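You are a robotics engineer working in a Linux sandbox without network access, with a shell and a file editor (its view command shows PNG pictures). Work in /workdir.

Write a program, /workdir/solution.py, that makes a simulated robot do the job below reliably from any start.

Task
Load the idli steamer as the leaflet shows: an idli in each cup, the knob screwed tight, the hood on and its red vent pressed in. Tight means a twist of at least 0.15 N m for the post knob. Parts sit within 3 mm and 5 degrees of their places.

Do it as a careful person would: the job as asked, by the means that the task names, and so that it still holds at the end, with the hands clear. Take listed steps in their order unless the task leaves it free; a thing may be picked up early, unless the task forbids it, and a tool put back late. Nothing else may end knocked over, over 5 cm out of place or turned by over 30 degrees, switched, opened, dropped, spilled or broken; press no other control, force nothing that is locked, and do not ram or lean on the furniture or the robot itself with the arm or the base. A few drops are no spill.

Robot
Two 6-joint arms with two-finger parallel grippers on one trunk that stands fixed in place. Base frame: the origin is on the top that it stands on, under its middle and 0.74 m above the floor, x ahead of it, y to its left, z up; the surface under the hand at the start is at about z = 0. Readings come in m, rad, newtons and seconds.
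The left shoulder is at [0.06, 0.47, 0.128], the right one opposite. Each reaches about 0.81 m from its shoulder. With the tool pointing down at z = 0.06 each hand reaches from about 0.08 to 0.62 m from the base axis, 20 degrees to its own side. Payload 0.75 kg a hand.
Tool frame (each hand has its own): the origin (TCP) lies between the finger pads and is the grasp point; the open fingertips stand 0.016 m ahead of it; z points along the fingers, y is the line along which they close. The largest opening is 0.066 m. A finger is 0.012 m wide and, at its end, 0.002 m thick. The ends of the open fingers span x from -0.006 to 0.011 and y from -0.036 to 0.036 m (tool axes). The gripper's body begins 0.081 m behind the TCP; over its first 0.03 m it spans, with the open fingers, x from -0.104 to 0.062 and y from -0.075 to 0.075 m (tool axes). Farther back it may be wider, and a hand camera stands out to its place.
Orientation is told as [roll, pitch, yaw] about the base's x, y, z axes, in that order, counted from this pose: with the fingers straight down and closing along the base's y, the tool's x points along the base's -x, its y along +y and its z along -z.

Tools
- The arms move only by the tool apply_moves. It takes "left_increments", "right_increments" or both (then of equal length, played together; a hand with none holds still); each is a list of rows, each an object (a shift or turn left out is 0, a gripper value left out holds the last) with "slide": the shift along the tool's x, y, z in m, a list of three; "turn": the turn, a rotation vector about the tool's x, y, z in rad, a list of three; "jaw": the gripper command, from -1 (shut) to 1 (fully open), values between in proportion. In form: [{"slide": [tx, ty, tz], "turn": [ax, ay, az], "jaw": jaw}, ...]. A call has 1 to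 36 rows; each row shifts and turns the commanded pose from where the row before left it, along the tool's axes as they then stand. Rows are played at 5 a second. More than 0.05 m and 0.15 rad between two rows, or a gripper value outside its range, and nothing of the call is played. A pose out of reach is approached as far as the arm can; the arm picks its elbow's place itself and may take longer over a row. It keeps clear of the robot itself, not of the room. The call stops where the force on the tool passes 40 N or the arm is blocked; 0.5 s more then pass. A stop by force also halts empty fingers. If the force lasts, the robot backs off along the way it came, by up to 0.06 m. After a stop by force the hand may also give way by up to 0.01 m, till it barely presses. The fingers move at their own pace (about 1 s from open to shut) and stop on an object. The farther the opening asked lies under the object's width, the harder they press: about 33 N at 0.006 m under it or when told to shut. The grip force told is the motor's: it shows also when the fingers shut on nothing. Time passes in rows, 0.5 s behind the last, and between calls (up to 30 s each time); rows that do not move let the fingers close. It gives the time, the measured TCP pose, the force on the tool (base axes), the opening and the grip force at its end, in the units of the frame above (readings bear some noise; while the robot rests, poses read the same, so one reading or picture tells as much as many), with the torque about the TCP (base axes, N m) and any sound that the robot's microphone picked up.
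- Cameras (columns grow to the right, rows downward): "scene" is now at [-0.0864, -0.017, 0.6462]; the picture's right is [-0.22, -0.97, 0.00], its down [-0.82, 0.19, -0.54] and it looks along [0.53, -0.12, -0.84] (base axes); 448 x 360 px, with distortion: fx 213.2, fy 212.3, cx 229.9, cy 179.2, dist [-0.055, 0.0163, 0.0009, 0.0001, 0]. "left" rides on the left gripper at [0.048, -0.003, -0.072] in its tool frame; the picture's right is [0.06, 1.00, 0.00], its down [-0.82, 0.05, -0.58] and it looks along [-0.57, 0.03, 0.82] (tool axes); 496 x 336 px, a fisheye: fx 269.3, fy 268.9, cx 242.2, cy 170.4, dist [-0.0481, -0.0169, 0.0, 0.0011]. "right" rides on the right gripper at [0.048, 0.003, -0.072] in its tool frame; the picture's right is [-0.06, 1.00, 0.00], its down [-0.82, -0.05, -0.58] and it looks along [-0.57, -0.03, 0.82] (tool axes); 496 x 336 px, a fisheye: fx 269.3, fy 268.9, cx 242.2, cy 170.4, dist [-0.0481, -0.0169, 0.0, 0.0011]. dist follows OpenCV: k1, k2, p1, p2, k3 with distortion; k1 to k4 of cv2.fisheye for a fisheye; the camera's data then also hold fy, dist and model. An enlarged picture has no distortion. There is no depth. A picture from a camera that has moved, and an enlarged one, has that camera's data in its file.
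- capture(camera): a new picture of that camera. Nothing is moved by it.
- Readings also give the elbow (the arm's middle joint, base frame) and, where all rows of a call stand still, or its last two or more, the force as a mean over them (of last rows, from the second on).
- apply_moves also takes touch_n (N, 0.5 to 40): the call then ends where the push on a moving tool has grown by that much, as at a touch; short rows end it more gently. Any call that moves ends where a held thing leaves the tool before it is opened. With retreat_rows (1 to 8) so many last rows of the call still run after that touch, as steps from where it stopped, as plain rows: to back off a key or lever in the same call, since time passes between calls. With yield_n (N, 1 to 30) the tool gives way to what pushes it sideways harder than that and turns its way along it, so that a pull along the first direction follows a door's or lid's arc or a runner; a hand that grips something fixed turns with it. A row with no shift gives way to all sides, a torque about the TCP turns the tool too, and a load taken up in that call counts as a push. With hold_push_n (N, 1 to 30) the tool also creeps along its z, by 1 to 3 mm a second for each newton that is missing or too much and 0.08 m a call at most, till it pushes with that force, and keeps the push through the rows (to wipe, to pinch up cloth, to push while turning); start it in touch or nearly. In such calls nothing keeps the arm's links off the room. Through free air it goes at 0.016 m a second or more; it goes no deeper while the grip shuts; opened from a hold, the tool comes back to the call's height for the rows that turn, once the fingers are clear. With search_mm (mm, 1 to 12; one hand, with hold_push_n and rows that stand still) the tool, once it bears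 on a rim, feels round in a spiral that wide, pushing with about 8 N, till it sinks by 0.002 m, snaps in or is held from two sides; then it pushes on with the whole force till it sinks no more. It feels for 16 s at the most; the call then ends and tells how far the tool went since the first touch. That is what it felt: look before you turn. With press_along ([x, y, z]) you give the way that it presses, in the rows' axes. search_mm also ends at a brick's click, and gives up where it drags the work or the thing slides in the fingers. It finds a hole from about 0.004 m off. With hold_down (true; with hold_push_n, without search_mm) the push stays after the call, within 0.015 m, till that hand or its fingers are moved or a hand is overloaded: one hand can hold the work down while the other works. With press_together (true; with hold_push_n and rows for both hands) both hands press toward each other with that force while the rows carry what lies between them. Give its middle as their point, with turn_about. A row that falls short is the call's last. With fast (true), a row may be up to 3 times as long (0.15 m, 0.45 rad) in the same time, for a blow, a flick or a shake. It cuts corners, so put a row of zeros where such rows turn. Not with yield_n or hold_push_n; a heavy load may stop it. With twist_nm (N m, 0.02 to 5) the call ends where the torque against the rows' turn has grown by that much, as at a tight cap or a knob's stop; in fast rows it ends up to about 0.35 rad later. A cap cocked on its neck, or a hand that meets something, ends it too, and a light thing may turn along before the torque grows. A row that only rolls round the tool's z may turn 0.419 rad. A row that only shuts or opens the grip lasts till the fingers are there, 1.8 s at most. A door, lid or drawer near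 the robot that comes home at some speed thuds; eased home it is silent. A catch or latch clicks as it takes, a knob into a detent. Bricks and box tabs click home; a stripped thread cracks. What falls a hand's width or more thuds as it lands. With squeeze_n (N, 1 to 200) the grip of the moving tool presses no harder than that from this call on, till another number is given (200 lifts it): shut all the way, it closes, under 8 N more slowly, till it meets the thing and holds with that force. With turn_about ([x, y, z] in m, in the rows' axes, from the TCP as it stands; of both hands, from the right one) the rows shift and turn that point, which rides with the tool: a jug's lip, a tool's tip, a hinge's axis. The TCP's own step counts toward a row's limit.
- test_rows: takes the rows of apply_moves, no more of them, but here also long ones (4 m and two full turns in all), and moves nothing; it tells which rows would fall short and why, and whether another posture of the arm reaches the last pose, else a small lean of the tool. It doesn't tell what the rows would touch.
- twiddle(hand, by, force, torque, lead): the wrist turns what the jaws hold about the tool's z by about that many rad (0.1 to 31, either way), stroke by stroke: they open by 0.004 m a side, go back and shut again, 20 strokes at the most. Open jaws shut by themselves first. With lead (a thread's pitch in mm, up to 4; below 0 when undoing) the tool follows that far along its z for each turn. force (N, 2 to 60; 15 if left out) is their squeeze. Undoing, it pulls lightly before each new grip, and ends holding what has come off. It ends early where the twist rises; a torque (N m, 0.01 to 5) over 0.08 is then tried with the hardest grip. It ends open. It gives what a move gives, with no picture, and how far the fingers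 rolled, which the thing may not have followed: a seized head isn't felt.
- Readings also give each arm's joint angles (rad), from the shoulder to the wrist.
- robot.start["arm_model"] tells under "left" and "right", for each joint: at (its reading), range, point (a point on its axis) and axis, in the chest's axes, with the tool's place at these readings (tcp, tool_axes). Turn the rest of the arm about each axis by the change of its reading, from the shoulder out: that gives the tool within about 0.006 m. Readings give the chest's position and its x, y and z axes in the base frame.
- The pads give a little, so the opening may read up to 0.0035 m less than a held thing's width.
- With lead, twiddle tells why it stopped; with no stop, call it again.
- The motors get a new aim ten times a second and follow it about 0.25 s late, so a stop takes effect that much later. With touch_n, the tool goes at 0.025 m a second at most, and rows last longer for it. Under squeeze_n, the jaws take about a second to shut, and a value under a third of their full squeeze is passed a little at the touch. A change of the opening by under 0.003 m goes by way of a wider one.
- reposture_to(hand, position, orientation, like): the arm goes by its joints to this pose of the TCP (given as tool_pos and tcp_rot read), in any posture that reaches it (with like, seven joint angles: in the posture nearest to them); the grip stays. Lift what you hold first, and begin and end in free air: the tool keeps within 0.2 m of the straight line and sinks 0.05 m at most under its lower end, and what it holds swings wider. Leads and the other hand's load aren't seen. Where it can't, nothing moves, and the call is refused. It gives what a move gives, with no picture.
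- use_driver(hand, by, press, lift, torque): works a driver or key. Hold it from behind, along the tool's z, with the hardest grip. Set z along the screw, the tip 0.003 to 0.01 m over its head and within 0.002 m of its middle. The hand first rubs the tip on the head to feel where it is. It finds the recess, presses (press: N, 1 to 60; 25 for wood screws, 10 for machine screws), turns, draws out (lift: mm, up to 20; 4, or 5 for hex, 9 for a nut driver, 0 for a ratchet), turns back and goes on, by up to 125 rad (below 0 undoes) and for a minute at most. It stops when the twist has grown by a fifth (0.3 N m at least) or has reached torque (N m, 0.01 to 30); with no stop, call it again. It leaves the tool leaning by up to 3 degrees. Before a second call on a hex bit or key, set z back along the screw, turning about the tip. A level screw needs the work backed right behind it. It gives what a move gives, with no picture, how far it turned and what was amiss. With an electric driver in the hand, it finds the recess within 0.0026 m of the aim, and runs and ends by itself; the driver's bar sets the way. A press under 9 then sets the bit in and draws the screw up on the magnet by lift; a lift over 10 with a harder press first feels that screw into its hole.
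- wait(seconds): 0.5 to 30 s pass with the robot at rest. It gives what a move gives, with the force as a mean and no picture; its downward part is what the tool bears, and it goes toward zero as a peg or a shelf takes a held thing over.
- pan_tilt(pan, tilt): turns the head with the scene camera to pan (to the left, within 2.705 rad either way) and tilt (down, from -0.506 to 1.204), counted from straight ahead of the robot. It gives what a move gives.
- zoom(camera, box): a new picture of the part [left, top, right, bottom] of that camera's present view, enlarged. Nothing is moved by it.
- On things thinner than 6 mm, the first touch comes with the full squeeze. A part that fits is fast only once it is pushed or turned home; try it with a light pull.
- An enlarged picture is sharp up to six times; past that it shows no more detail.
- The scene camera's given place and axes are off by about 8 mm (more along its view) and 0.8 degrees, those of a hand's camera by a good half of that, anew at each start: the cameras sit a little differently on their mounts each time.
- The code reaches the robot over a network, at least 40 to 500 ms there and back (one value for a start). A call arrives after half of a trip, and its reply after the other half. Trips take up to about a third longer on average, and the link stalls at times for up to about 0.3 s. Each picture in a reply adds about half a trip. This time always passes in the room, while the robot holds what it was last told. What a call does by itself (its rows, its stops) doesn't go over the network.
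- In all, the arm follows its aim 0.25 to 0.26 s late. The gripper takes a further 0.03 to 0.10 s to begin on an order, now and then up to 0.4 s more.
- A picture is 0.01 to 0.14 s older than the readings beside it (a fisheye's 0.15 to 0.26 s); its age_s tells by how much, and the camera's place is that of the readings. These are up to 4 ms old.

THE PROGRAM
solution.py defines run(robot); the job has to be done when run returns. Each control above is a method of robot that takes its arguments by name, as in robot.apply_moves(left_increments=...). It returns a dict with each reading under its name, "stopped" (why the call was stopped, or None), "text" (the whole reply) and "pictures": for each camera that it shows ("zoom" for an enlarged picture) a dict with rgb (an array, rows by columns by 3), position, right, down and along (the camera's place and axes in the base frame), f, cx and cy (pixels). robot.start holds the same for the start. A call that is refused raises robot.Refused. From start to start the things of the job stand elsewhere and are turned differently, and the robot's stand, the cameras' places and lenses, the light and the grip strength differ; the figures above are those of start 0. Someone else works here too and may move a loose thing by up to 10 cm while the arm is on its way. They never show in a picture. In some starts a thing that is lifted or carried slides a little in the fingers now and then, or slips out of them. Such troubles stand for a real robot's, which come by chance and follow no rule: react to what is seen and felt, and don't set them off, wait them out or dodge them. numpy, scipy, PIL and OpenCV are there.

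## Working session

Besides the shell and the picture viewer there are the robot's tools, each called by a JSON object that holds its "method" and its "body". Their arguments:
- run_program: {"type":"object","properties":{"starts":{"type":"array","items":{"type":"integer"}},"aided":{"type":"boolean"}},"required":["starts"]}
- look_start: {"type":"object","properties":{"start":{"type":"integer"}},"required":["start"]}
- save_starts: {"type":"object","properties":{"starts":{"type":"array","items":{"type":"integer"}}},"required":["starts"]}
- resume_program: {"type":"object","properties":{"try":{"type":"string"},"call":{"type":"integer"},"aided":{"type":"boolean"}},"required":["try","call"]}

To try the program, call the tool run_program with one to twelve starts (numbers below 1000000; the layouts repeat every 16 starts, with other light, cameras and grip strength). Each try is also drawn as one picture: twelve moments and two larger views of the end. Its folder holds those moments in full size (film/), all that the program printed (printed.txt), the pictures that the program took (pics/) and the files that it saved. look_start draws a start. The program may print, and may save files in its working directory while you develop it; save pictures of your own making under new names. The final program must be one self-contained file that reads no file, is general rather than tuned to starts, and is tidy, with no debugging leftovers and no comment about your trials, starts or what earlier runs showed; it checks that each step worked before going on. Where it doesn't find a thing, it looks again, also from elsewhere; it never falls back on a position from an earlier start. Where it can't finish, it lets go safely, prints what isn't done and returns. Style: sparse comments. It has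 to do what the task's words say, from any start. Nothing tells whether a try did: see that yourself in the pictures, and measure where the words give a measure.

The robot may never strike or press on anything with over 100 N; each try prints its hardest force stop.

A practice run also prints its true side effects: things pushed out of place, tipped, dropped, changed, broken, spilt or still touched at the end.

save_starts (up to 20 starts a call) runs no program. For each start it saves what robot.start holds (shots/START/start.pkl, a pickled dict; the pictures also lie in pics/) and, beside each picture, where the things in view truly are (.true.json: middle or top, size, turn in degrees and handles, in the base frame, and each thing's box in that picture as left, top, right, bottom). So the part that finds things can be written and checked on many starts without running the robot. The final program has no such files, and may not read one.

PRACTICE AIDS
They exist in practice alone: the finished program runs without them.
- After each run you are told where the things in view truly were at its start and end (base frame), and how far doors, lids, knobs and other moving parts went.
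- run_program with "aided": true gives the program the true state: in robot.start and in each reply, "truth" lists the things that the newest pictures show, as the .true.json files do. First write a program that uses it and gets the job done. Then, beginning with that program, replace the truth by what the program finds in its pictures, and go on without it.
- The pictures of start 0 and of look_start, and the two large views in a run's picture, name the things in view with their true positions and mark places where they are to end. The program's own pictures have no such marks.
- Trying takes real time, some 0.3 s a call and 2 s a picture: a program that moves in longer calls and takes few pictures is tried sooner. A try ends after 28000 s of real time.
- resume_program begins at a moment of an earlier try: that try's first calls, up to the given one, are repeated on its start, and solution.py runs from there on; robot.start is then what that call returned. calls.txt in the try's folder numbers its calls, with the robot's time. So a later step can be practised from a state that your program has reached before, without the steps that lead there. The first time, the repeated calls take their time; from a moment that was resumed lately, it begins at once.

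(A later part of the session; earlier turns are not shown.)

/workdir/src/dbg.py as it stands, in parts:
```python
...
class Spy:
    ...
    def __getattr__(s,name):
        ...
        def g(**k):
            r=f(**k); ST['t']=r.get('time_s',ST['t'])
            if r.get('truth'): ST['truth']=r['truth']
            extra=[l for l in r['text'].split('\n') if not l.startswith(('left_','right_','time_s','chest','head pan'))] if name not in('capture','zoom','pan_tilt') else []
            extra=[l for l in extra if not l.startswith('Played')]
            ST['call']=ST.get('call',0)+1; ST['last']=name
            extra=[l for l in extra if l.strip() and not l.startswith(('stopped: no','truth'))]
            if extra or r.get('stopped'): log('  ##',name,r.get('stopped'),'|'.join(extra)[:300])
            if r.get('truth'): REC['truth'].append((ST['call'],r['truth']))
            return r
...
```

```bash
cd /workdir; for s in 6 19 21; do echo == $s; awk '/screw_knob/{f=1} f' runs/010_start$s/dbg.txt | grep -v -E "f[0-9]*_look_at_load|> (release|bring|take|thread|inspect)" | cut -c1-230 | head -$([ $s = 19 ] && echo 48 || echo 14); tail -n1 runs/010_start$s/dbg.txt; done; echo; tail -n 32 runs/010_start28/dbg.txt | cut -c1-150 | grep -v -E "File|\^|~|try:" | head -14
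```

```text
== 6
 239.4  > screw_knob
 243.7       ## apply_moves None right joints allow a turn about the tool's z of: [1.396, -2.269]
 243.7    go right at [ 78.4 -70.1  72. ] yaw -4 tilt -0 off [1.6 2.2 1.1]
 243.7    f027_look green share 0.93 n 80 at [ 79.2 -69.1  -2.7] moved [ 0.6 -0.  -2.7] lean 0.0 turned 0.0
 245.1      ## apply_moves None right joints allow a turn about the tool's z of: [1.396, -2.269]
 247.1      ## apply_moves None right joints allow a turn about the tool's z of: [1.396, -2.094]
 248.3      ## apply_moves None right joints allow a turn about the tool's z of: [1.396, -0.524]
 249.9      ## apply_moves None right joints allow a turn about the tool's z of: [1.396, -0.524]
 251.5      ## apply_moves None right joints allow a turn about the tool's z of: [1.396, -2.094]
 251.5    look_at_load True middle in tool [0.8 0.  9.9] rot [-0.3  0.1] F [ 0.4  0.4 -2.8] w 26.8
 255.1       ## apply_moves None right joints allow a turn about the tool's z of: [2.967, -2.967]
 255.1    go right at [ 329.7 -105.4  214.5] yaw 58 tilt 0 off [-3.  0.  4.]
 255.1    look_at_load True middle in tool [0.8 0.  9.9] rot [-0.3  0.1] F [-3.8 -3.9 -2. ] w 26.8
 255.1   f032_resight orange share 0.99 n 194 at [ 329.7 -105.9  104.9] moved [0.4 0.1 0.1] lean 0.1 turned 0.0
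 617.0  end; real 450 s
== 19
 253.2  > screw_knob
 259.2       ## apply_moves None right joints allow a turn about the tool's z of: [1.396, -4.538]
 259.2    go right at [ 483.  -145.3   72. ] yaw -49 tilt -0 off [2.1 3.3 4.2]
 259.2    f027_look green share 0.76 n 80 at [ 483.5 -146.2   -2.5] moved [ 0.4  0.5 -2.5] lean 0.1 turned 0.0
 260.6      ## apply_moves None right joints allow a turn about the tool's z of: [1.396, -4.538]
 262.6      ## apply_moves None right joints allow a turn about the tool's z of: [1.396, -4.538]
 263.9      ## apply_moves None right joints allow a turn about the tool's z of: [1.396, -4.538]
 264.9      ## apply_moves None right joints allow a turn about the tool's z of: [1.571, -4.538]
 266.0      ## apply_moves None right joints allow a turn about the tool's z of: [1.571, -4.538]
 267.0      ## apply_moves None right joints allow a turn about the tool's z of: [1.571, -4.538]
 268.1      ## apply_moves None right joints allow a turn about the tool's z of: [1.571, -4.538]
 269.7      ## apply_moves None right joints allow a turn about the tool's z of: [1.571, -4.538]
 271.4      ## apply_moves None right joints allow a turn about the tool's z of: [1.571, -4.538]
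 271.4    look_at_load True middle in tool [-0.6  0.  13.4] rot [0.7 0.3] F [ 5.8  3.6 -0.2] w 27.5
 277.5       ## apply_moves None right joints allow a turn about the tool's z of: [2.967, -2.967]
 277.5    go right at [ 343.9 -116.   217.8] yaw 52 tilt -1 off [ 1.3 -1.9 -3.6]
 277.5    look_at_load True middle in tool [-0.6  0.  13.4] rot [0.7 0.3] F [4.1 5.4 1.2] w 27.5
 277.5   f032_resight orange share 1.00 n 183 at [ 344.3 -115.3  104.5] moved [ 0.2  0.3 -0.1] lean 0.0 turned -0.1
 279.8      ## apply_moves None right joints allow a turn about the tool's z of: [2.967, -2.967]
 280.9      ## apply_moves None right joints allow a turn about the tool's z of: [2.967, -2.967]
 280.9   aim off [-0.2 -0.   1. ] [-0. -0. -0.] F [-1.3 -1.3 -0.3] w 27.5
 282.9      ## apply_moves None right joints allow a turn about the tool's z of: [2.967, -2.967]
 282.9   lower to 151.3 off [ 0.6 -0.4  1. ] [-0.1 -0.3  0. ] F [2.1 2.8 0.1] w 27.5
 349.6     ## twiddle None fingers rolled: 15.184|strokes: 6
 426.0     ## twiddle None fingers rolled: 7.679|strokes: 4
 493.9     ## twiddle None fingers rolled: 12.392|strokes: 5
 495.9      ## apply_moves None right joints allow a turn about the tool's z of: [0.349, -5.76]
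 498.0      ## apply_moves None right joints allow a turn about the tool's z of: [0.349, -5.76]
 498.0   f033_look green share 0.41 n 59 at [ 341.1 -116.6  145.9] moved [-3.1 -1.2 -0.6] lean 0.0 turned 0.0
 498.0  > put_hood
 505.2       ## apply_moves None right joints allow a turn about the tool's z of: [2.269, -3.84]
 505.2    go right at [ 292.9 -140.7  131.6] yaw 26 tilt 25 off [-0.7  1.2  1.2]
 505.2    f034_resight green share 0.81 n 63 at [ 336.4 -113.1   -0.6] moved [-7.9  2.2 -1.3] lean 0.1 turned 0.0
 509.9       ## apply_moves None right joints allow a turn about the tool's z of: [3.142, -2.967]
 509.9    go right at [435.1  16.6 222.4] yaw 55 tilt 40 off [ 0.5 -1.4 -1.9]
 509.9    f035_look green share 0.75 n 99 at [458.3  53.2  -0.7] moved [ 0.7  0.9 -0.7] lean 0.0 turned -0.0
 511.8      ## apply_moves None right joints allow a turn about the tool's z of: [3.142, -2.967]
 513.9      ## apply_moves None right joints allow a turn about the tool's z of: [3.142, -2.967]
 515.1      ## apply_moves None right joints allow a turn about the tool's z of: [3.142, -2.967]
 516.2      ## apply_moves None right joints allow a turn about the tool's z of: [3.142, -2.967]
 517.2      ## apply_moves None right joints allow a turn about the tool's z of: [3.142, -2.967]
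 518.4      ## apply_moves None right joints allow a turn about the tool's z of: [3.142, -2.967]
 520.1      ## apply_moves None right joints allow a turn about the tool's z of: [3.142, -2.967]
 520.1    look_at_load True middle in tool [0.4 0.1 8.4] rot [-39.5   0.2] F [-4.2 -5.5 -2.5] w 29.7
 525.5       ## apply_moves None right joints allow a turn about the tool's z of: [2.967, -2.967]
 525.5    go right at [ 333.5 -117.1  362.1] yaw 53 tilt 40 off [-0.8 -0.1 -0.4]
 525.5    look_at_load True middle in tool [0.3 0.1 8.5] rot [-39.5   0.2] F [2.2 3.5 0.5] w 29.7
 530.0      ## apply_moves None right joints allow a turn about the tool's z of: [2.967, -2.967]
 605.0  end; real 432 s
== 21
 244.1  > screw_knob
 249.4       ## apply_moves None right joints allow a turn about the tool's z of: [4.363, -1.745]
 249.4    go right at [ 229.8 -149.9   72. ] yaw 135 tilt -0 off [1.9 0.6 1.6]
 249.4    f027_look green share 0.76 n 80 at [ 227.6 -147.6   -3.7] moved [ 0.   0.4 -3.7] lean 0.1 turned 0.0
 250.8      ## apply_moves None right joints allow a turn about the tool's z of: [4.363, -1.745]
 252.8      ## apply_moves None right joints allow a turn about the tool's z of: [4.363, -1.745]
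 254.1      ## apply_moves None right joints allow a turn about the tool's z of: [4.363, -1.745]
 255.8      ## apply_moves None right joints allow a turn about the tool's z of: [4.363, -1.745]
 257.4      ## apply_moves None right joints allow a turn about the tool's z of: [4.363, -1.745]
 257.4    look_at_load True middle in tool [ 0.2 -0.  10. ] rot [-0.  -0.1] F [ 0.4  0.2 -3.2] w 27.4
 262.4       ## apply_moves None right joints allow a turn about the tool's z of: [2.967, -2.967]
 262.4    go right at [ 375.3 -155.5  215.1] yaw 44 tilt 0 off [-0.2 -0.3  2.5]
 262.4    look_at_load True middle in tool [ 0.2 -0.  10. ] rot [-0.  -0.1] F [-3.9 -2.6 -2.7] w 27.4
 262.4   f032_resight orange share 1.00 n 197 at [ 374.9 -155.5  104.5] moved [-0.2  0.1 -0.9] lean 0.1 turned 0.0
 565.8  end; real 411 s

    self.recover()
    self.set_down(arm, self.spots(arm.load, [.25, -.08, 0])[0])
    spot = spot @ self.bring(arm, spot, .03)
    self.go(arm, up(rise, poses[cost.argmin()] @ inv(arm.grip)))
    legs = self.space().route(arm, goal, arm.width, load)
    raise Trouble('no clear way for the %s arm' % arm.side)
<run_path>.Trouble: no clear way for the left arm

 264.4  end; real 200 s
```

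```bash
cd /workdir && sed -i "s/not l.startswith(('stopped: no','truth'))/not l.startswith(('stopped: no','truth')) and 'joints allow' not in l/" src/dbg.py; cat > dev/lg <<'EOF'
#!/bin/bash
# lg run start pattern [lines]
awk -v p="$3" '$0~p{f=1} f' /workdir/runs/$1_start$2/dbg.txt | grep -v -E "f[0-9]*_look_at_load|> (release|bring|thread|inspect)|None [a-z]* joints allow[^|]*$" | cut -c1-${5:-170} | head -${4:-40}
EOF
chmod +x dev/lg; dev/lg 010 19 "^ 530.0" 30 220; for s in 6 21; do grep -E "twiddle|pull|##.*\|" runs/010_start$s/dbg.txt | cut -c1-220; done; dev/lg 010 28 "relay mould" 16
```

```text
 534.2   aim off [ 0.2 -0.7 -0.4] [ 0.   0.1 -0. ] F [ 1.1  1.5 -2.7] w 29.7
 534.2   look_at_load True middle in tool [0.3 0.1 8.5] rot [-39.5   0.1] F [ 1.1  1.5 -2.7] w 29.7
 539.9   aim off [ 0.5 -0.  -0.4] [-0.3 -0.2  0.5] F [-1.2 -1.6 -2.6] w 29.7
 542.0   lower to 19.9 off [0.2 1.1 1.9] [ 0.4 -0.3  0. ] F [ 0.2 -0.2  5. ] w 29.7
 546.1   f042_resight green share 0.85 n 100 at [ 336.2 -113.    21.4] moved [-0.2  0.   0.5] lean 0.1 turned 0.0
 546.1  > press_vent
 546.1   > take right vent[ 90. -27.   0.]  
 550.4    go right at [ 95.4 -47.2  75.3] yaw 105 tilt 20 off [ 2.1  3.1 -0.2]
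 550.4    f043_look red share 0.91 n 68 at [ 89.5 -25.4  -0.8] moved [ 0.1 -0.5 -0.8] lean 0.1 turned -0.0
 560.7    look_at_load True middle in tool [ 0.8  0.1 11. ] rot [-21.8   0.3] F [ 0.5  0.6 -3.5] w 24.6
 565.6    go right at [ 334.  -115.6  254.9] yaw 53 tilt 22 off [-2.6 -2.8  1.5]
 565.6    look_at_load True middle in tool [ 0.8  0.3 10.9] rot [-22.2   0.6] F [-3.  -2.8 -2.5] w 24.7
 565.6   f048_resight green share 0.52 n 100 at [ 335.1 -113.4   20.9] moved [-0.8 -0.4 -0.5] lean 0.2 turned 0.0
 575.2    aim off [ 0.6 -0.1 -0.7] [-0.5 -0.2 -0.5] F [1.6 1.2 0.1] w 24.7
 576.8       ## apply_moves None right joints allow a turn about the tool's z of: [2.967, -2.967]|heard: snap
 576.8    lower to 189.4 off [-0.9 -0.2 -0.2] [0.  0.2 0.4] F [2.3 2.7 3.2] w 24.7
 578.1   lower to 182.7 off [-0.4  0.6  6.4] [ 0.5 -0.5  0.5] F [-0.9 -0.8 11.4] w 24.7
 580.5   lower to 172.7 off [ 0.3  1.7 16.4] [ 1.6 -1.4  0.4] F [-3.4 -5.  19.8] w 24.8
 583.6   lower to 157.7 off [ 1.7  3.5 31.5] [ 2.9 -2.4  0.3] F [-7.6 -8.6 32. ] w 24.7
 584.8   lower to 187.7 off [0.3 0.8 1.4] [0.1 0.  0.1] F [-2.3 -1.5  0. ] w 24.7
 588.1   f049_look red share 0.69 n 74 at [ 336.4 -112.3  188.1] moved [0.4 0.6 0.4] lean 0.0 turned -0.0
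 593.8    ## apply_moves None right joints allow a turn about the tool's z of: [2.967, -2.967]|heard: pop
 593.8  pull 0.004 [-0.5  0.   3.1] F [0.7 0.4 0.9] w 24.7 [('steamer hood', [0.339, -0.114, 0.11]), ('steam vent', [0.339, -0.113, 0.204])]
 594.9  pull 0.009 [-0.2 -0.1  5.8] F [ 0.6  0.2 -0.7] w 24.7 [('steamer hood', [0.339, -0.114, 0.11]), ('steam vent', [0.339, -0.113, 0.207])]
 595.9  pull 0.014 [-0.3 -0.1 11. ] F [ 0.5 -0.2 -1.7] w 24.7 [('steamer hood', [0.339, -0.114, 0.11]), ('steam vent', [0.339, -0.113, 0.212])]
 605.0  go right at [ 300. -470.  300.] yaw -0 tilt -0 off [-3.6  1.5 -1.8]
 605.0  end; real 432 s
 329.2     ## twiddle None fingers rolled: 15.184|strokes: 6
 407.6     ## twiddle None fingers rolled: 12.741|strokes: 7
 484.9     ## twiddle None fingers rolled: 9.25|strokes: 4
 591.5      ## apply_moves None right joints allow a turn about the tool's z of: [2.967, -2.967]|heard: snap
 606.7  pull 0.004 [-0.6 -0.6  4. ] F [-2.6 -2.  -3. ] w 24.7 [('steamer hood', [0.341, -0.114, 0.114]), ('steam vent', [0.341, -0.114, 0.204])]
 607.7    ## apply_moves None right joints allow a turn about the tool's z of: [2.967, -2.967]|heard: pop
 607.7  pull 0.009 [0.2 0.1 9. ] F [-2.8 -3.5 -2.1] w 24.7 [('steamer hood', [0.341, -0.114, 0.11]), ('steam vent', [0.342, -0.113, 0.209])]
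 608.6  pull 0.014 [-0.2 -0.3 14.1] F [-3.1 -3.3 -1.9] w 24.7 [('steamer hood', [0.341, -0.114, 0.11]), ('steam vent', [0.341, -0.113, 0.214])]
 352.4     ## twiddle None fingers rolled: 14.818|strokes: 7
 430.6     ## twiddle None fingers rolled: 14.8|strokes: 7
 497.1     ## twiddle None fingers rolled: 12.898|strokes: 6
 246.5   > relay mould[425. 222.   0.] 
 251.0    go right at [ 300. -470.  300.] yaw -0 tilt -0 off [1.4 3.7 0.8]
 251.0    > take left mould[425. 222.   0.]  
 255.2     go left at [353.3 189.4  76.5] yaw 25 tilt 60 off [ 2.4  3.9 -2.1]
 255.2     f015_look orange share 0.96 n 187 at [425.7 222.3  -0.1] moved [13.   9.4 -0.1] lean 0.2 turned 0.1
 264.4     look_at_load True middle in tool [-0.4  0.2  5.1] rot [-59.8   0.6] F [ 0.6  0.7 -3.7] w 26.8
 264.4    > set_down left [ -48. -241.    0.]
 264.4       !! TROUBLE no clear way for the left arm
 264.4  > recover
 264.4   > set_down left [ -27. -241.    0.]
 264.4      !! TROUBLE no clear way for the left arm
 264.4  Traceback (most recent call last):
  File "solution.py", line 1402, in attempt
    return action()
  File "solution.py", line 1466, in g
    try: r=f(self,*a,**k)
```

```bash
cd /workdir && ls && wc -l src/* dev/* && cat build.sh && cat src/p1_geom.py src/p2_shapes.py
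```

```text
__pycache__
build.sh
dev
pics
runs
shots
solution.py
src
start0
tmp
view.py
    85 src/dbg.py
   132 src/p1_geom.py
   139 src/p2_shapes.py
   190 src/p3_vision.py
   157 src/p4_arm.py
   123 src/p5_plan.py
   307 src/p6_job.py
   180 src/p7_work.py
   190 src/p8_steps.py
    15 dev/a1.py
    27 dev/a2.py
    25 dev/a3.py
    35 dev/a4.py
    48 dev/a5.py
    25 dev/a6.py
    42 dev/a7.py
    25 dev/a8.py
    34 dev/a9.py
    20 dev/b1.py
    19 dev/b2.py
    40 dev/b3.py
    14 dev/b4.py
    19 dev/b5.py
    41 dev/c1.py
    26 dev/c2.py
    35 dev/cam.py
     8 dev/d1.py
    25 dev/d2.py
    33 dev/d3.py
    45 dev/dry.py
    27 dev/e1.py
    41 dev/e2.py
    32 dev/e3.py
    46 dev/e4.py
    19 dev/f1.py
    26 dev/f2.py
    21 dev/f3.py
    33 dev/f4.py
    42 dev/f5.py
    27 dev/f6.py
    27 dev/fake.py
    69 dev/kin.py
     3 dev/lg
    19 dev/lib.py
   183 dev/shp.py
    13 dev/sub.py
    10 dev/x1.py
  2742 total
#!/bin/bash
# ./build.sh final | ./build.sh [dev/extra.py]
cd /workdir
if [ "$1" = final ]; then cat src/p[1-9]*.py > solution.py; else cat src/p[1-9]*.py src/dbg.py $1 > solution.py; fi
python3 -m py_compile solution.py && wc solution.py
"""Loads the idli steamer: moulds and idlis tier by tier, then the knob, the hood and its vent."""
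import copy
import itertools

import cv2
import numpy as np
from scipy.optimize import least_squares
from scipy.spatial.transform import Rotation

MM = 1e-3
rad = np.radians
EYE = np.eye(4)
DOWN = np.diag([-1., 1, -1, 1])


# ---------------------------------------------------------------- geometry

def shift(x=0., y=0., z=0.):
    p = np.stack(np.broadcast_arrays(x, y, z), -1)
    T = np.tile(EYE, p.shape[:-1] + (1, 1))
    T[..., :3, 3] = p
    return T


def turn(axis, angle):
    T = np.tile(EYE, np.shape(angle) + (1, 1))
    i, j = {'x': (1, 2), 'y': (2, 0), 'z': (0, 1)}[axis]
    T[..., i, i] = T[..., j, j] = np.cos(angle)
    T[..., j, i] = np.sin(angle)
    T[..., i, j] = -np.sin(angle)
    return T


def step(d):
    T = shift(*d[:3])
    T[:3, :3] = cv2.Rodrigues(np.array(d[3:6], float))[0]
    return T


def gap(T):
    return np.concatenate([T[..., :3, 3], Rotation.from_matrix(T[..., :3, :3]).as_rotvec()], -1)


def put(T, X):
    return np.asarray(X) @ np.swapaxes(T[..., :3, :3], -1, -2) + (T[..., None, :3, 3] if T.ndim > 2 else T[:3, 3])


inv = np.linalg.inv


def norm(v):
    return np.linalg.norm(v, axis=-1)


def unit(v):
    return v / (norm(v)[..., None] + 1e-12)


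def wrap(a, period=2 * np.pi):
    return (a + period / 2) % period - period / 2


def ramp(x, a, b):
    return np.clip((x - a) / (b - a), 0, 1)


def circle(n):
    a = np.arange(n) * 2 * np.pi / n
    return np.c_[np.cos(a), np.sin(a), 0 * a]


def heading(T):
    return np.arctan2(T[..., 1, 0] - T[..., 0, 1], T[..., 0, 0] + T[..., 1, 1])


def lean(T):
    return np.arccos(np.clip(T[..., 2, 2], -1, 1))


def upright(T):
    return shift(*T[:3, 3]) @ turn('z', heading(T))


def hand(yaw, tilt):
    """Fingers down, then tipped forward by tilt toward the direction yaw."""
    return turn('z', yaw) @ turn('y', -tilt) @ DOWN


def between(A, B, u):
    d = gap(inv(A) @ B)
    return np.array([A @ step(d * t) for t in u])


# -------------------------------------------------------------- kinematics

SHOULDER = {'left': np.array([.06, .47, .128]), 'right': np.array([.06, -.47, .128])}
UPPER, CRANK, FORE, WRIST = .3, .05955, .3, .1997
LOW = np.array([-3.05, -1.81, .035, -3.05, 0, -3.05])
HIGH = np.array([3.05, 1.22, 3.1, 3.05, 2.19, 3.05])
FLANGE = shift(WRIST) @ turn('y', np.pi / 2)


def elbow(q):
    return turn('z', q[..., 0]) @ turn('y', q[..., 1]) @ shift(CRANK, 0, UPPER) @ turn('y', q[..., 2] - np.pi / 2)


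def forward(q):
    """Tool pose seen from the shoulder."""
    return elbow(q) @ shift(FORE) @ turn('x', q[..., 3]) @ turn('y', q[..., 4]) @ turn('x', q[..., 5]) @ FLANGE


def inverse(T):
    """Joint angles for a tool pose seen from the shoulder; NaN where it is out of reach."""
    W = T @ inv(FLANGE)
    x, y, z = np.moveaxis(W[..., :3, 3], -1, 0)
    r, a = np.hypot(x, y), np.hypot(CRANK, UPPER)
    d = np.hypot(r, z)
    with np.errstate(invalid='ignore'):
        rise = np.arctan2(z, r) + np.arccos((a * a + d * d - FORE ** 2) / (2 * a * d))
    swing, lift = np.arctan2(y, x), np.arctan2(UPPER, CRANK) - rise
    pitch = -np.arctan2(z - a * np.sin(rise), r - a * np.cos(rise))
    M = turn('y', -pitch) @ turn('z', -swing) @ W
    return np.stack([swing, lift, pitch - lift + np.pi / 2, np.arctan2(M[..., 1, 0], -M[..., 2, 0]),
                     np.arccos(np.clip(M[..., 0, 0], -1, 1)), np.arctan2(M[..., 0, 1], M[..., 0, 2])], -1)


def strain(q):
    """Cost of a posture; infinite at a limit, at full stretch or with a straight wrist."""
    room = np.minimum(q - LOW, HIGH - q) - [.05, .05, .5, .1, .22, .1]
    cost = (ramp(room, .3, 0) ** 2).sum(-1) + .03 * (q[..., 3] ** 2 + q[..., 5] ** 2)
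    return np.where((room > 0).all(-1), cost, np.inf)


# ------------------------------------------------------- shapes of the parts

class Shape:
    """Sharp edges, conical faces and solid tests of a part; sizes are given in mm."""

    def __init__(self, colour):
        self.colour, self.edges, self.cones, self.solids = colour, np.zeros((0, 4, 3)), [], []

    def add(self, X, tangent, normal1, normal2):
        self.edges = np.concatenate([self.edges, np.stack(np.broadcast_arrays(X * MM, tangent, normal1, normal2), 1)])

    def line(self, a, b, normal1, normal2, n):
        a, b, normal1, normal2 = np.array([a, b, normal1, normal2], float)
        self.add(a + np.linspace(.1, .9, n)[:, None] * (b - a), unit(b - a), unit(normal1), unit(normal2))

    def lathe(self, profile, edges, cones=(), at=(0, 0, 0), keep=None, solid=True):
        P, at = np.array(profile, float), np.array(at, float)
        N = unit(np.roll(P, -1, 0) - P)[:, ::-1] * [1, -1]
        for i in edges:
            e = circle(int(np.clip(P[i, 0] * 3, 48, 144)))
            X = at + e * P[i, 0] + [0, 0, P[i, 1]]
            k = keep(X) if keep else slice(None)
            self.add(X[k], np.cross([0, 0, 1], e[k]), *[e[k] * n[0] + [0, 0, n[1]] for n in (N[i - 1], N[i])])
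        self.cones += [(P[i] * MM, P[i + 1] * MM, N[i]) for i in cones]
        if solid:
            grid = np.zeros((P.max(0)[::-1] * 4 + 4).astype(int), np.uint8)
            cv2.fillPoly(grid, [np.round(P * 4 + [0, 1]).astype(np.int32)], 1)
            self.solids.append(lambda X: grid[np.clip(X[..., 2] * 4 + 1.5, 0, len(grid) - 1).astype(int), np.minimum(
                np.hypot(X[..., 0], X[..., 1]) * 4 + .5, grid.shape[1] - 1).astype(int)] > 0)
        return self

    def hides(self, X, eye):
        depth = np.r_[np.arange(2.5, 12, 1.2), np.arange(12, 170, 2.)]
        Y = X[:, None] / MM + unit(eye - X)[:, None] * depth[:, None]
        hit = np.zeros(Y.shape[:2], bool)
        for solid in self.solids:
            hit |= solid(Y)
        return (hit & (depth * MM < norm(eye - X)[:, None])).any(1)

    def outline(self, eye):
        """Edge points seen from eye: place, tangent, outward direction and whether on the silhouette."""
        X, tangent, normal1, normal2 = self.edges.transpose(1, 0, 2)
        facing = np.array([(n * unit(eye - X)).sum(1) for n in (normal1, normal2)])
        k = facing.max(0) > .03
        found = [(X[k], tangent[k], unit(normal1 + normal2)[k], facing.min(0)[k] < .03)]
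        for a, b, n in self.cones:
            cos = (a[0] - n[1] * (eye[2] - a[1]) / n[0]) / (np.hypot(*eye[:2]) + 1e-9)
            count = int(np.clip(norm(b - a) / 1.2e-3, 3, 16))
            for side in (-1, 1) if abs(cos) < 1 else ():
                B = turn('z', np.arctan2(eye[1], eye[0]) + side * np.arccos(cos))[:3, [0, 2]].T
                found.append(((a + np.linspace(.12, .88, count)[:, None] * (b - a)) @ B, np.tile(unit(b - a) @ B, (count, 1)),
                              np.tile(n @ B, (count, 1)), np.ones(count, bool)))
        X, tangent, out, rim = map(np.concatenate, zip(*found))
        k = ~self.hides(X + out * 6e-4, eye)
        return X[k], tangent[k], out[k], rim[k]


COLLAR, HUB, STUD_TOP, LEDGE = 19.8, 42, 156.6, 21.5
CUPS = -42.9 * circle(3)
CUP_FLOOR = 2.6


def dish_shape(post):
    s = Shape('green').lathe([(0, 0), (82.8, 0), (88.8, 30), (86, 30), (85, 21), (80.2, 21), (79.1, 5.2), (13, 5.2),
                              (13, 19.1), (0, 19.1)], [1, 2, 5, 6, 7, 8], [7])
    s.lathe([(0, 144.5), (4.05, 144.5), (4.05, STUD_TOP - 1.2), (3.05, STUD_TOP), (0, STUD_TOP)], [2, 3], [1, 2])
    corners = np.vstack([put(turn('z', k * 2 * np.pi / 3), [[7.75, -1.41, 0], [7.75, 1.41, 0]]) for k in range(3)])
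    foot, neck, top = corners + [0, 0, COLLAR], corners + [0, 0, 133], corners * .56 + [0, 0, 144.5]
    side, taper = (unit(np.cross(np.roll(a, -1, 0) - a, b - a)) for a, b in ((foot, neck), (neck, top)))
    for k in range(6 if post else 0):
        s.line(foot[k], neck[k], side[k - 1], side[k], 24)
        s.line(neck[k], top[k], taper[k - 1], taper[k], 6)
        if k % 2:
            s.line(neck[k], neck[(k + 1) % 6], side[k], taper[k], 6)
    s.solids.append(lambda X: (X[..., 2] > 0) & (X[..., 2] < 144.5) & (
        X @ side.T < (side * corners).sum(1) * np.interp(X[..., 2:], [133, 144.5], [1, .56])).all(-1))
    return s


def mould_shape():
    s, hub, plate, cup, floor, z = Shape('orange'), 14.36, 63.9, 30.85, 14.8, 10.4

    def from_cup(X):
        return np.min([np.hypot(X[..., 0] - c[0], X[..., 1] - c[1]) for c in CUPS], 0)

    s.lathe([(0, 0), (hub, 0), (hub, z), (hub, HUB), (0, HUB)], [3], [2])
    s.lathe([(plate, z - 2), (plate, z), (hub, z), (hub, HUB)], [1, 2], keep=lambda X: from_cup(X) > cup + 1, solid=False)
    bowl = [(0, 0), (floor, 0), (cup, z - 1.5), (cup, z), (cup - 1, z), (floor, CUP_FLOOR), (0, CUP_FLOOR)]
    for c in CUPS:
        s.lathe(bowl, [3], at=c, keep=lambda X: norm(X[:, :2]) > plate + 1, solid=False)
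        s.lathe(bowl, [5], at=c, solid=False)
    hole = 11 * circle(3)
    for k in range(3):
        s.line(hole[k - 1] + [0, 0, HUB], hole[k] + [0, 0, HUB], [0, 0, 1], -hole[k - 1] - hole[k], 14)
    s.solids.append(lambda X: ((norm(X[..., :2]) < plate) | (from_cup(X) < cup))
                    & (np.abs(X[..., 2] + 1.5 - np.interp(from_cup(X), [floor, cup], [CUP_FLOOR, z])) < 1.4))
    return s


def fingers_shape(width):
    s, eye = Shape('dark'), np.array([48, 0, -72])
    a, b, c = np.array([[8, .08, 16], [-2, .1, 16.13], [8, 1.51, 16]]) + [0, width / MM / 2, 0]
    for p, q, out, n in ((a, b, [0, -1, 0], 12), (b, b + [-8.3, 2.5, -24], [0, -1, 0], 14),
                         (c, c + [5.2, 9.6, -24], [1, 0, 0], 14), (a, c, [1, 0, 1], 3)):
        for mirror in np.array([[1, 1, 1], [1, -1, 1]]):
            view = unit(eye - p * mirror)
            across = unit(np.cross(view, (q - p) * mirror))
            across *= np.sign(across @ (out * mirror))
            s.line(p * mirror, q * mirror, across + view, across - view, n)
    return s


class Kind:
    """rings (radius, height) outline the part for a search and columns (x, y, radius, top) for clearance.

    It is gripped where it is width wide, at that height, depth ahead of the TCP.
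    """

    def __init__(self, name, shape, rings, blur, columns, width=0, height=0, depth=0):
        self.name, self.shape = name, shape
        self.rings, self.blur, self.columns = np.array(rings) * MM, blur * MM, np.array(columns) * MM
        self.width, self.depth, self.middle = width * MM, depth * MM, np.array([0, 0, height * MM])
        self.hull = np.vstack([circle(24) * r + [0, 0, z] for r, z in self.rings])


DISH = Kind('dish', dish_shape(post=False), [(82.8, 0), (89, 30)], 5, [(0, 0, 89, 27), (0, 0, 7.5, 140), (0, 0, 4.2, STUD_TOP)], height=30)
MOULD = Kind('mould', mould_shape(), [(68, 10)], 8, [(0, 0, 64, 7), (0, 0, 14.4, HUB)] + [(x, y, 31, 7) for x, y, _ in CUPS], 28.7, 31, 6)
CAKE = Kind('idli', Shape('white').lathe([(0, 14.8), (26.5, 14.8), (12, 22.4), (0, 22.4)], [1, 2], [1]),
            [(14, 22), (26.5, 14.8)], 2.5, [(0, 0, 26.5, 15), (0, 0, 18, 22)], 53, 14.3, 12)
KNOB = Kind('knob', Shape('green').lathe([(0, 0), (14.3, 0), (14.3, 19.6), (11.8, 22.1), (0, 22.1)], [1, 2, 3], [1, 2]),
            [(14, 0), (14, 19.6), (11.5, 22.1)], 2.5, [(0, 0, 14, 22)], 28, 12, 10)
VENT = Kind('vent', Shape('red').lathe([(0, 0), (4.75, 0), (5.75, 1.5), (5.75, 9.7), (13, 9.7), (13, 21.7), (11, 23.7), (0, 23.7)],
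                                       [1, 4, 5, 6], [2, 4, 5]), [(13, 9.7), (13, 21.7), (11, 23.7)], 2.5, [(0, 0, 13, 24)], 26, 17, 12)
HOOD = Kind('hood', Shape('green').lathe([(6.6, 158.3), (15.1, 158.3), (15.1, 176), (6.6, 176)], [1, 2, 3], [1]),
            [(14.5, 159), (14.5, 176)], 2.5, [(0, 0, 84, 137), (0, 0, 73, 149), (0, 0, 62, 157), (0, 0, 14.5, 176)], 29, 169.5, 9)
POST = dish_shape(post=True)
GLASS = Shape('clear').lathe([(0, 0), (84.5, 0), (82, 135), (61, 158), (0, 158)], [1, 2, 3], [1, 2])
```

```bash
cd /workdir && cat src/p3_vision.py
```

```text
# ------------------------------------------------------------------ vision

def stated_pose(picture):
    T = shift(*picture['position'])
    u, _, v = np.linalg.svd(np.c_[picture['right'], picture['down'], picture['along']])
    T[:3, :3] = u @ v
    return T


class Cam:
    def __init__(self, picture, pose):
        self.pose, self.model, self.k = pose, picture.get('model'), picture.get('dist')
        self.f = np.array([picture['f'], picture.get('fy', picture['f'])])
        self.centre = np.array([picture['cx'], picture['cy']])
        self.rgb = cv2.GaussianBlur(picture['rgb'].astype(np.float32), (0, 0), .7)
        self.size = np.array(self.rgb.shape[1::-1])
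        self.blind = np.ones(self.rgb.shape[:2], np.uint8)
        self.blind[3:-3, 3:-3] = 0
        if self.model == 'fisheye':
            self.blind[norm(np.indices(self.size).T - self.centre) > 235] = 1

    def project(self, X):
        C = (np.asarray(X) - self.pose[:3, 3]) @ self.pose[:3, :3]
        if self.model == 'fisheye':
            r = norm(C[..., :2]) + 1e-12
            t = np.minimum(np.arctan2(r, C[..., 2]), 1.45)
            xy = C[..., :2] * (t * np.polyval([*self.k[::-1], 1], t * t) / r)[..., None]
        else:
            xy = C[..., :2] / np.maximum(C[..., 2:], .02 * norm(C)[..., None])
            if self.model == 'radial':
                k1, k2, p1, p2, k3 = self.k
                r2 = (xy ** 2).sum(-1, keepdims=True)
                xy = xy * (np.polyval([k3, k2, k1, 1], r2) + 2 * (xy * [p2, p1]).sum(-1, keepdims=True)) + r2 * [p2, p1]
        return xy * self.f + self.centre

    def read(self, uv):
        """Colours at the pixels uv, and whether each can be trusted."""
        flat = uv.reshape(-1, 2).astype(np.float32)
        grid = np.resize(flat, (len(flat) // 512 + 1, 512, 2))
        rgb = cv2.remap(self.rgb, grid, None, cv2.INTER_LINEAR, borderMode=cv2.BORDER_REPLICATE)
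        x, y = np.moveaxis(np.clip(uv + .5, 0, self.size - 1).astype(int), -1, 0)
        return rgb.reshape(-1, 3)[:len(flat)].reshape(uv.shape[:-1] + (3,)), self.blind[y, x] == 0

    def cover(self, X, rim=.0012):
        """Marks the outline of the points X as not to be used."""
        hull = cv2.convexHull(self.project(X).round().astype(np.int32))
        cv2.fillPoly(self.blind, [hull], 1)
        cv2.polylines(self.blind, [hull], True, 1, int(2 * rim * self.f[0] / norm(X.mean(0) - self.pose[:3, 3])) + 3)

    def box(self, X):
        """The part of the picture to enlarge for the points X; None if that is most of it."""
        uv = np.clip(self.project(X), 0, self.size)
        middle, half = (uv.min(0) + uv.max(0)) / 2, max(np.ptp(uv, axis=0).max() / 2, 45)
        if half > 150:
            return None
        middle = np.clip(middle, half, self.size - half)
        return [int(v) for v in np.r_[middle - half, middle + half]]


def tint(rgb, colour):
    """How well each pixel fits a named colour, from 0 to 1."""
    a, b = np.moveaxis(np.diff(np.log(rgb + 4), axis=-1), -1, 0)
    if colour == 'green':
        return ramp(a, .03, .2) * ramp(b, -.03, -.18)
    if colour == 'orange':
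        return ramp(a + b, -.55, -.85) * ramp(a, -.2, -.33) * ramp(b, -.12, -.28)
    if colour == 'red':
        return ramp(a, -.35, -.55) * ramp(b - .5 * a, -.1, .1)
    if colour == 'white':
        return ramp(a, -.2, -.13) * ramp(a, .14, .08) * ramp(rgb.max(-1), 35, 60)
    if colour == 'dark':
        return ramp(rgb.max(-1), 95, 60)
    return np.ones_like(a)


def likeness(cam, kind, places, blur):
    """How much the picture looks as if the part stood upright at each of the places."""
    view = unit(places + kind.middle - cam.pose[:3, 3])
    across = unit(np.cross(view, [0, 1e-6, 1]))
    ring = circle(28)
    out = ring[:, :1] * across[:, None] + ring[:, 1:2] * np.cross(view, across)[:, None]
    radius, height = kind.rings[(norm(out[..., :2])[..., None] * kind.rings[:, 0] + out[..., 2:] * kind.rings[:, 1]).argmax(-1)].transpose(2, 0, 1)
    rim = places[:, None] + np.dstack([unit(out[..., :2]) * radius[..., None], height])
    (inner, seen), (outer, also) = (cam.read(cam.project(rim + out * side * blur)) for side in (-1, 1))
    seen &= also
    own = tint(inner, kind.shape.colour)
    if kind is CAKE:
        core = cam.read(cam.project((rim + rim.mean(1, keepdims=True)) / 2))[0]
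        score = tint(core, 'white') * (.5 + .5 * own) * ramp(norm(np.log((inner + 20) / (outer + 20))), .02, .16)
        score *= ramp(np.median(core.mean(-1), 1) / (np.median(outer.mean(-1), 1) + 1), .6, .85)[:, None]
    else:
        score = own - tint(outer, kind.shape.colour)
    return (score * seen).sum(1) / np.maximum(seen.sum(1), 14)


def grid(middle, half, pitch):
    x, y = np.meshgrid(*[np.arange(-h, h + 1e-9, pitch) for h in np.broadcast_to(half, 2)])
    return np.c_[x.ravel(), y.ravel(), np.zeros(x.size)] + middle


def seek(cam, kind, middle, half, count=1, allowed=None):
    """The best few (score, place) for the part within half of middle, at middle's height."""
    places = grid(middle, half, 1.3 * kind.blur)
    rgb, seen = cam.read(cam.project(places[:, None] + .5 * kind.hull[-24::6] + .5 * kind.hull[-24:].mean(0)))
    places = places[((tint(rgb, kind.shape.colour) * seen).sum(1) > .5 * np.maximum(seen.sum(1), 1))]
    if allowed is not None:
        places = places[allowed(places)]
    found = []
    score = likeness(cam, kind, places, 1.3 * kind.blur) if len(places) else np.zeros(0)
    while len(found) < count and (score > .2).any():
        near = grid(places[score.argmax()], kind.blur, kind.blur / 3)
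        fine = likeness(cam, kind, near, kind.blur) + likeness(cam, kind, near, kind.blur / 2)
        found.append((fine.max() / 2, near[fine.argmax()]))
        score[norm(places - found[-1][1]) < 1.5 * kind.rings[:, 0].max()] = 0
    return sorted(found, key=lambda f: -f[0])


def mould_pose(cam, place):
    """The mould at place, turned so that its cups lie under the three lobes in the picture."""
    ring = circle(72)
    rgb, seen = cam.read(cam.project(place + np.multiply.outer([.066, .069, .072], ring) + [0, 0, .0104]))
    share = tint(rgb, 'orange')
    share = ((share - share[seen].mean()) * seen).sum(0) if seen.any() else np.zeros(72)
    return shift(*place) @ turn('z', np.angle(-share @ (ring[:, 0] + 1j * ring[:, 1]) ** 3) / 3)


def measure(cam, shape, T, reach, others):
    """Seeks each edge of the shape along its normal in the picture, up to reach pixels away."""
    eye = cam.pose[:3, 3]
    X, tangent, out, rim = shape.outline(put(inv(T), eye))
    uv = cam.project(put(T, X))
    k = cam.read(uv)[1] & (rim | (reach < 5 and shape.colour != 'white'))
    for other, U in others:
        k[k] = ~other.hides(put(inv(U) @ T, X[k]), put(inv(U), eye))
    X, tangent, out, rim, uv = X[k], tangent[k], out[k], rim[k], uv[k]
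    along = unit(cam.project(put(T, X + tangent * 1e-4)) - uv)
    normal = along[:, ::-1] * [1, -1]
    normal *= np.where(((cam.project(put(T, X + out * 1e-4)) - uv) * normal).sum(1) < 0, -1, 1)[:, None]
    s = np.arange(-reach - 3, reach + 4)
    rgb, seen = cam.read(uv[:, None, None] + s[:, None, None] * normal[:, None, None] + np.c_[[-1.2, 0, 1.2]] * along[:, None, None])
    rgb, own = rgb.mean(2), tint(rgb.mean(2), shape.colour)
    change, hue = rgb[:, 2:] - rgb[:, :-2], unit(rgb[:, 1:-1])
    if shape.colour == 'green':     # about as bright as the table: a change of colour counts for more than one of shade
        change = 2 * change - 1.4 * hue * (change * hue).sum(-1, keepdims=True)
    slope = norm(change)
    before, peak, after = slope[:, 1:-3], slope[:, 2:-2], slope[:, 3:-1]
    contrast = peak / (rgb[:, 3:-3].mean(2) + 30)
    inner, outer = own[:, :-6], own[:, 6:]
    apart = 1.05 - outer if reach >= 5 and shape.colour != 'white' else 1.3 - .3 * outer
    score = (np.sqrt(contrast) * (peak >= before) * (peak > after) * (contrast > .012) * seen[:, 3:-3, 1]
             * inner * np.where(rim[:, None], apart, outer) * np.exp(-.8 * (s[3:-3] / reach) ** 2))
    best = np.arange(len(X)), score.argmax(1)
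    offset = s[3:-3][best[1]] + .5 * (before - after)[best] / np.minimum((before - 2 * peak + after)[best], -1e-6)
    weight = np.minimum(1, contrast[best] / .08) * (score[best] > .04)
    return cam, X, normal, uv + normal * np.where(weight > 0, offset, 9)[:, None], weight, rim


def narrowing(cam, place, doubt):
    """Search widths in pixels for a pose that may be off by doubt."""
    first = np.clip(doubt * cam.f[0] / norm(place - cam.pose[:3, 3]), 4, 40)
    return np.geomspace(first, 2 if cam.f[0] < 400 else 3, 7).round().astype(int)


class Fit:
    """The pose T at which the shape's edges lie on those in the pictures.

    prior: how far it may be from the first guess, along and about the axes of pivot. share: the part of
    its silhouette that was found. information: how firmly the pictures fix the pose.
    """

    def __init__(self, cams, shape, T, reaches, prior, others=(), pivot=EYE):
        guess, stiff, back = T @ pivot, np.diag(1 / np.square(prior)), inv(pivot)
        for reach in reaches:
            self.marks = [measure(cam, shape, T, reach, others) for cam in cams]
            weight = np.concatenate([m[4] for m in self.marks]) / max(1, reach / 3) ** 2
            for scale in reach / np.array([2, 3, 4, 4]):
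                r = self.misfit(T)
                J = np.array([(self.misfit(T @ pivot @ step(d * 1e-5) @ back) - r) / 1e-5 for d in np.eye(6)]).T
                w = weight / (1 + (r / scale) ** 2) ** 2
                self.information = J.T @ (J * w[:, None])
                pull = J.T @ (w * r) + stiff @ gap(inv(guess) @ T @ pivot)
                T = T @ pivot @ step(-np.linalg.solve(self.information + stiff, pull)) @ back
        rim = np.concatenate([m[5] for m in self.marks])
        self.T, self.count = T, rim.sum()
        self.share = (np.abs(self.misfit(T))[rim] < .6 * reaches[-1]).sum() / max(self.count, 12)

    def misfit(self, T):
        return np.concatenate([((cam.project(put(T, X)) - goal) * normal).sum(1) for cam, X, normal, goal, _, _ in self.marks])
```

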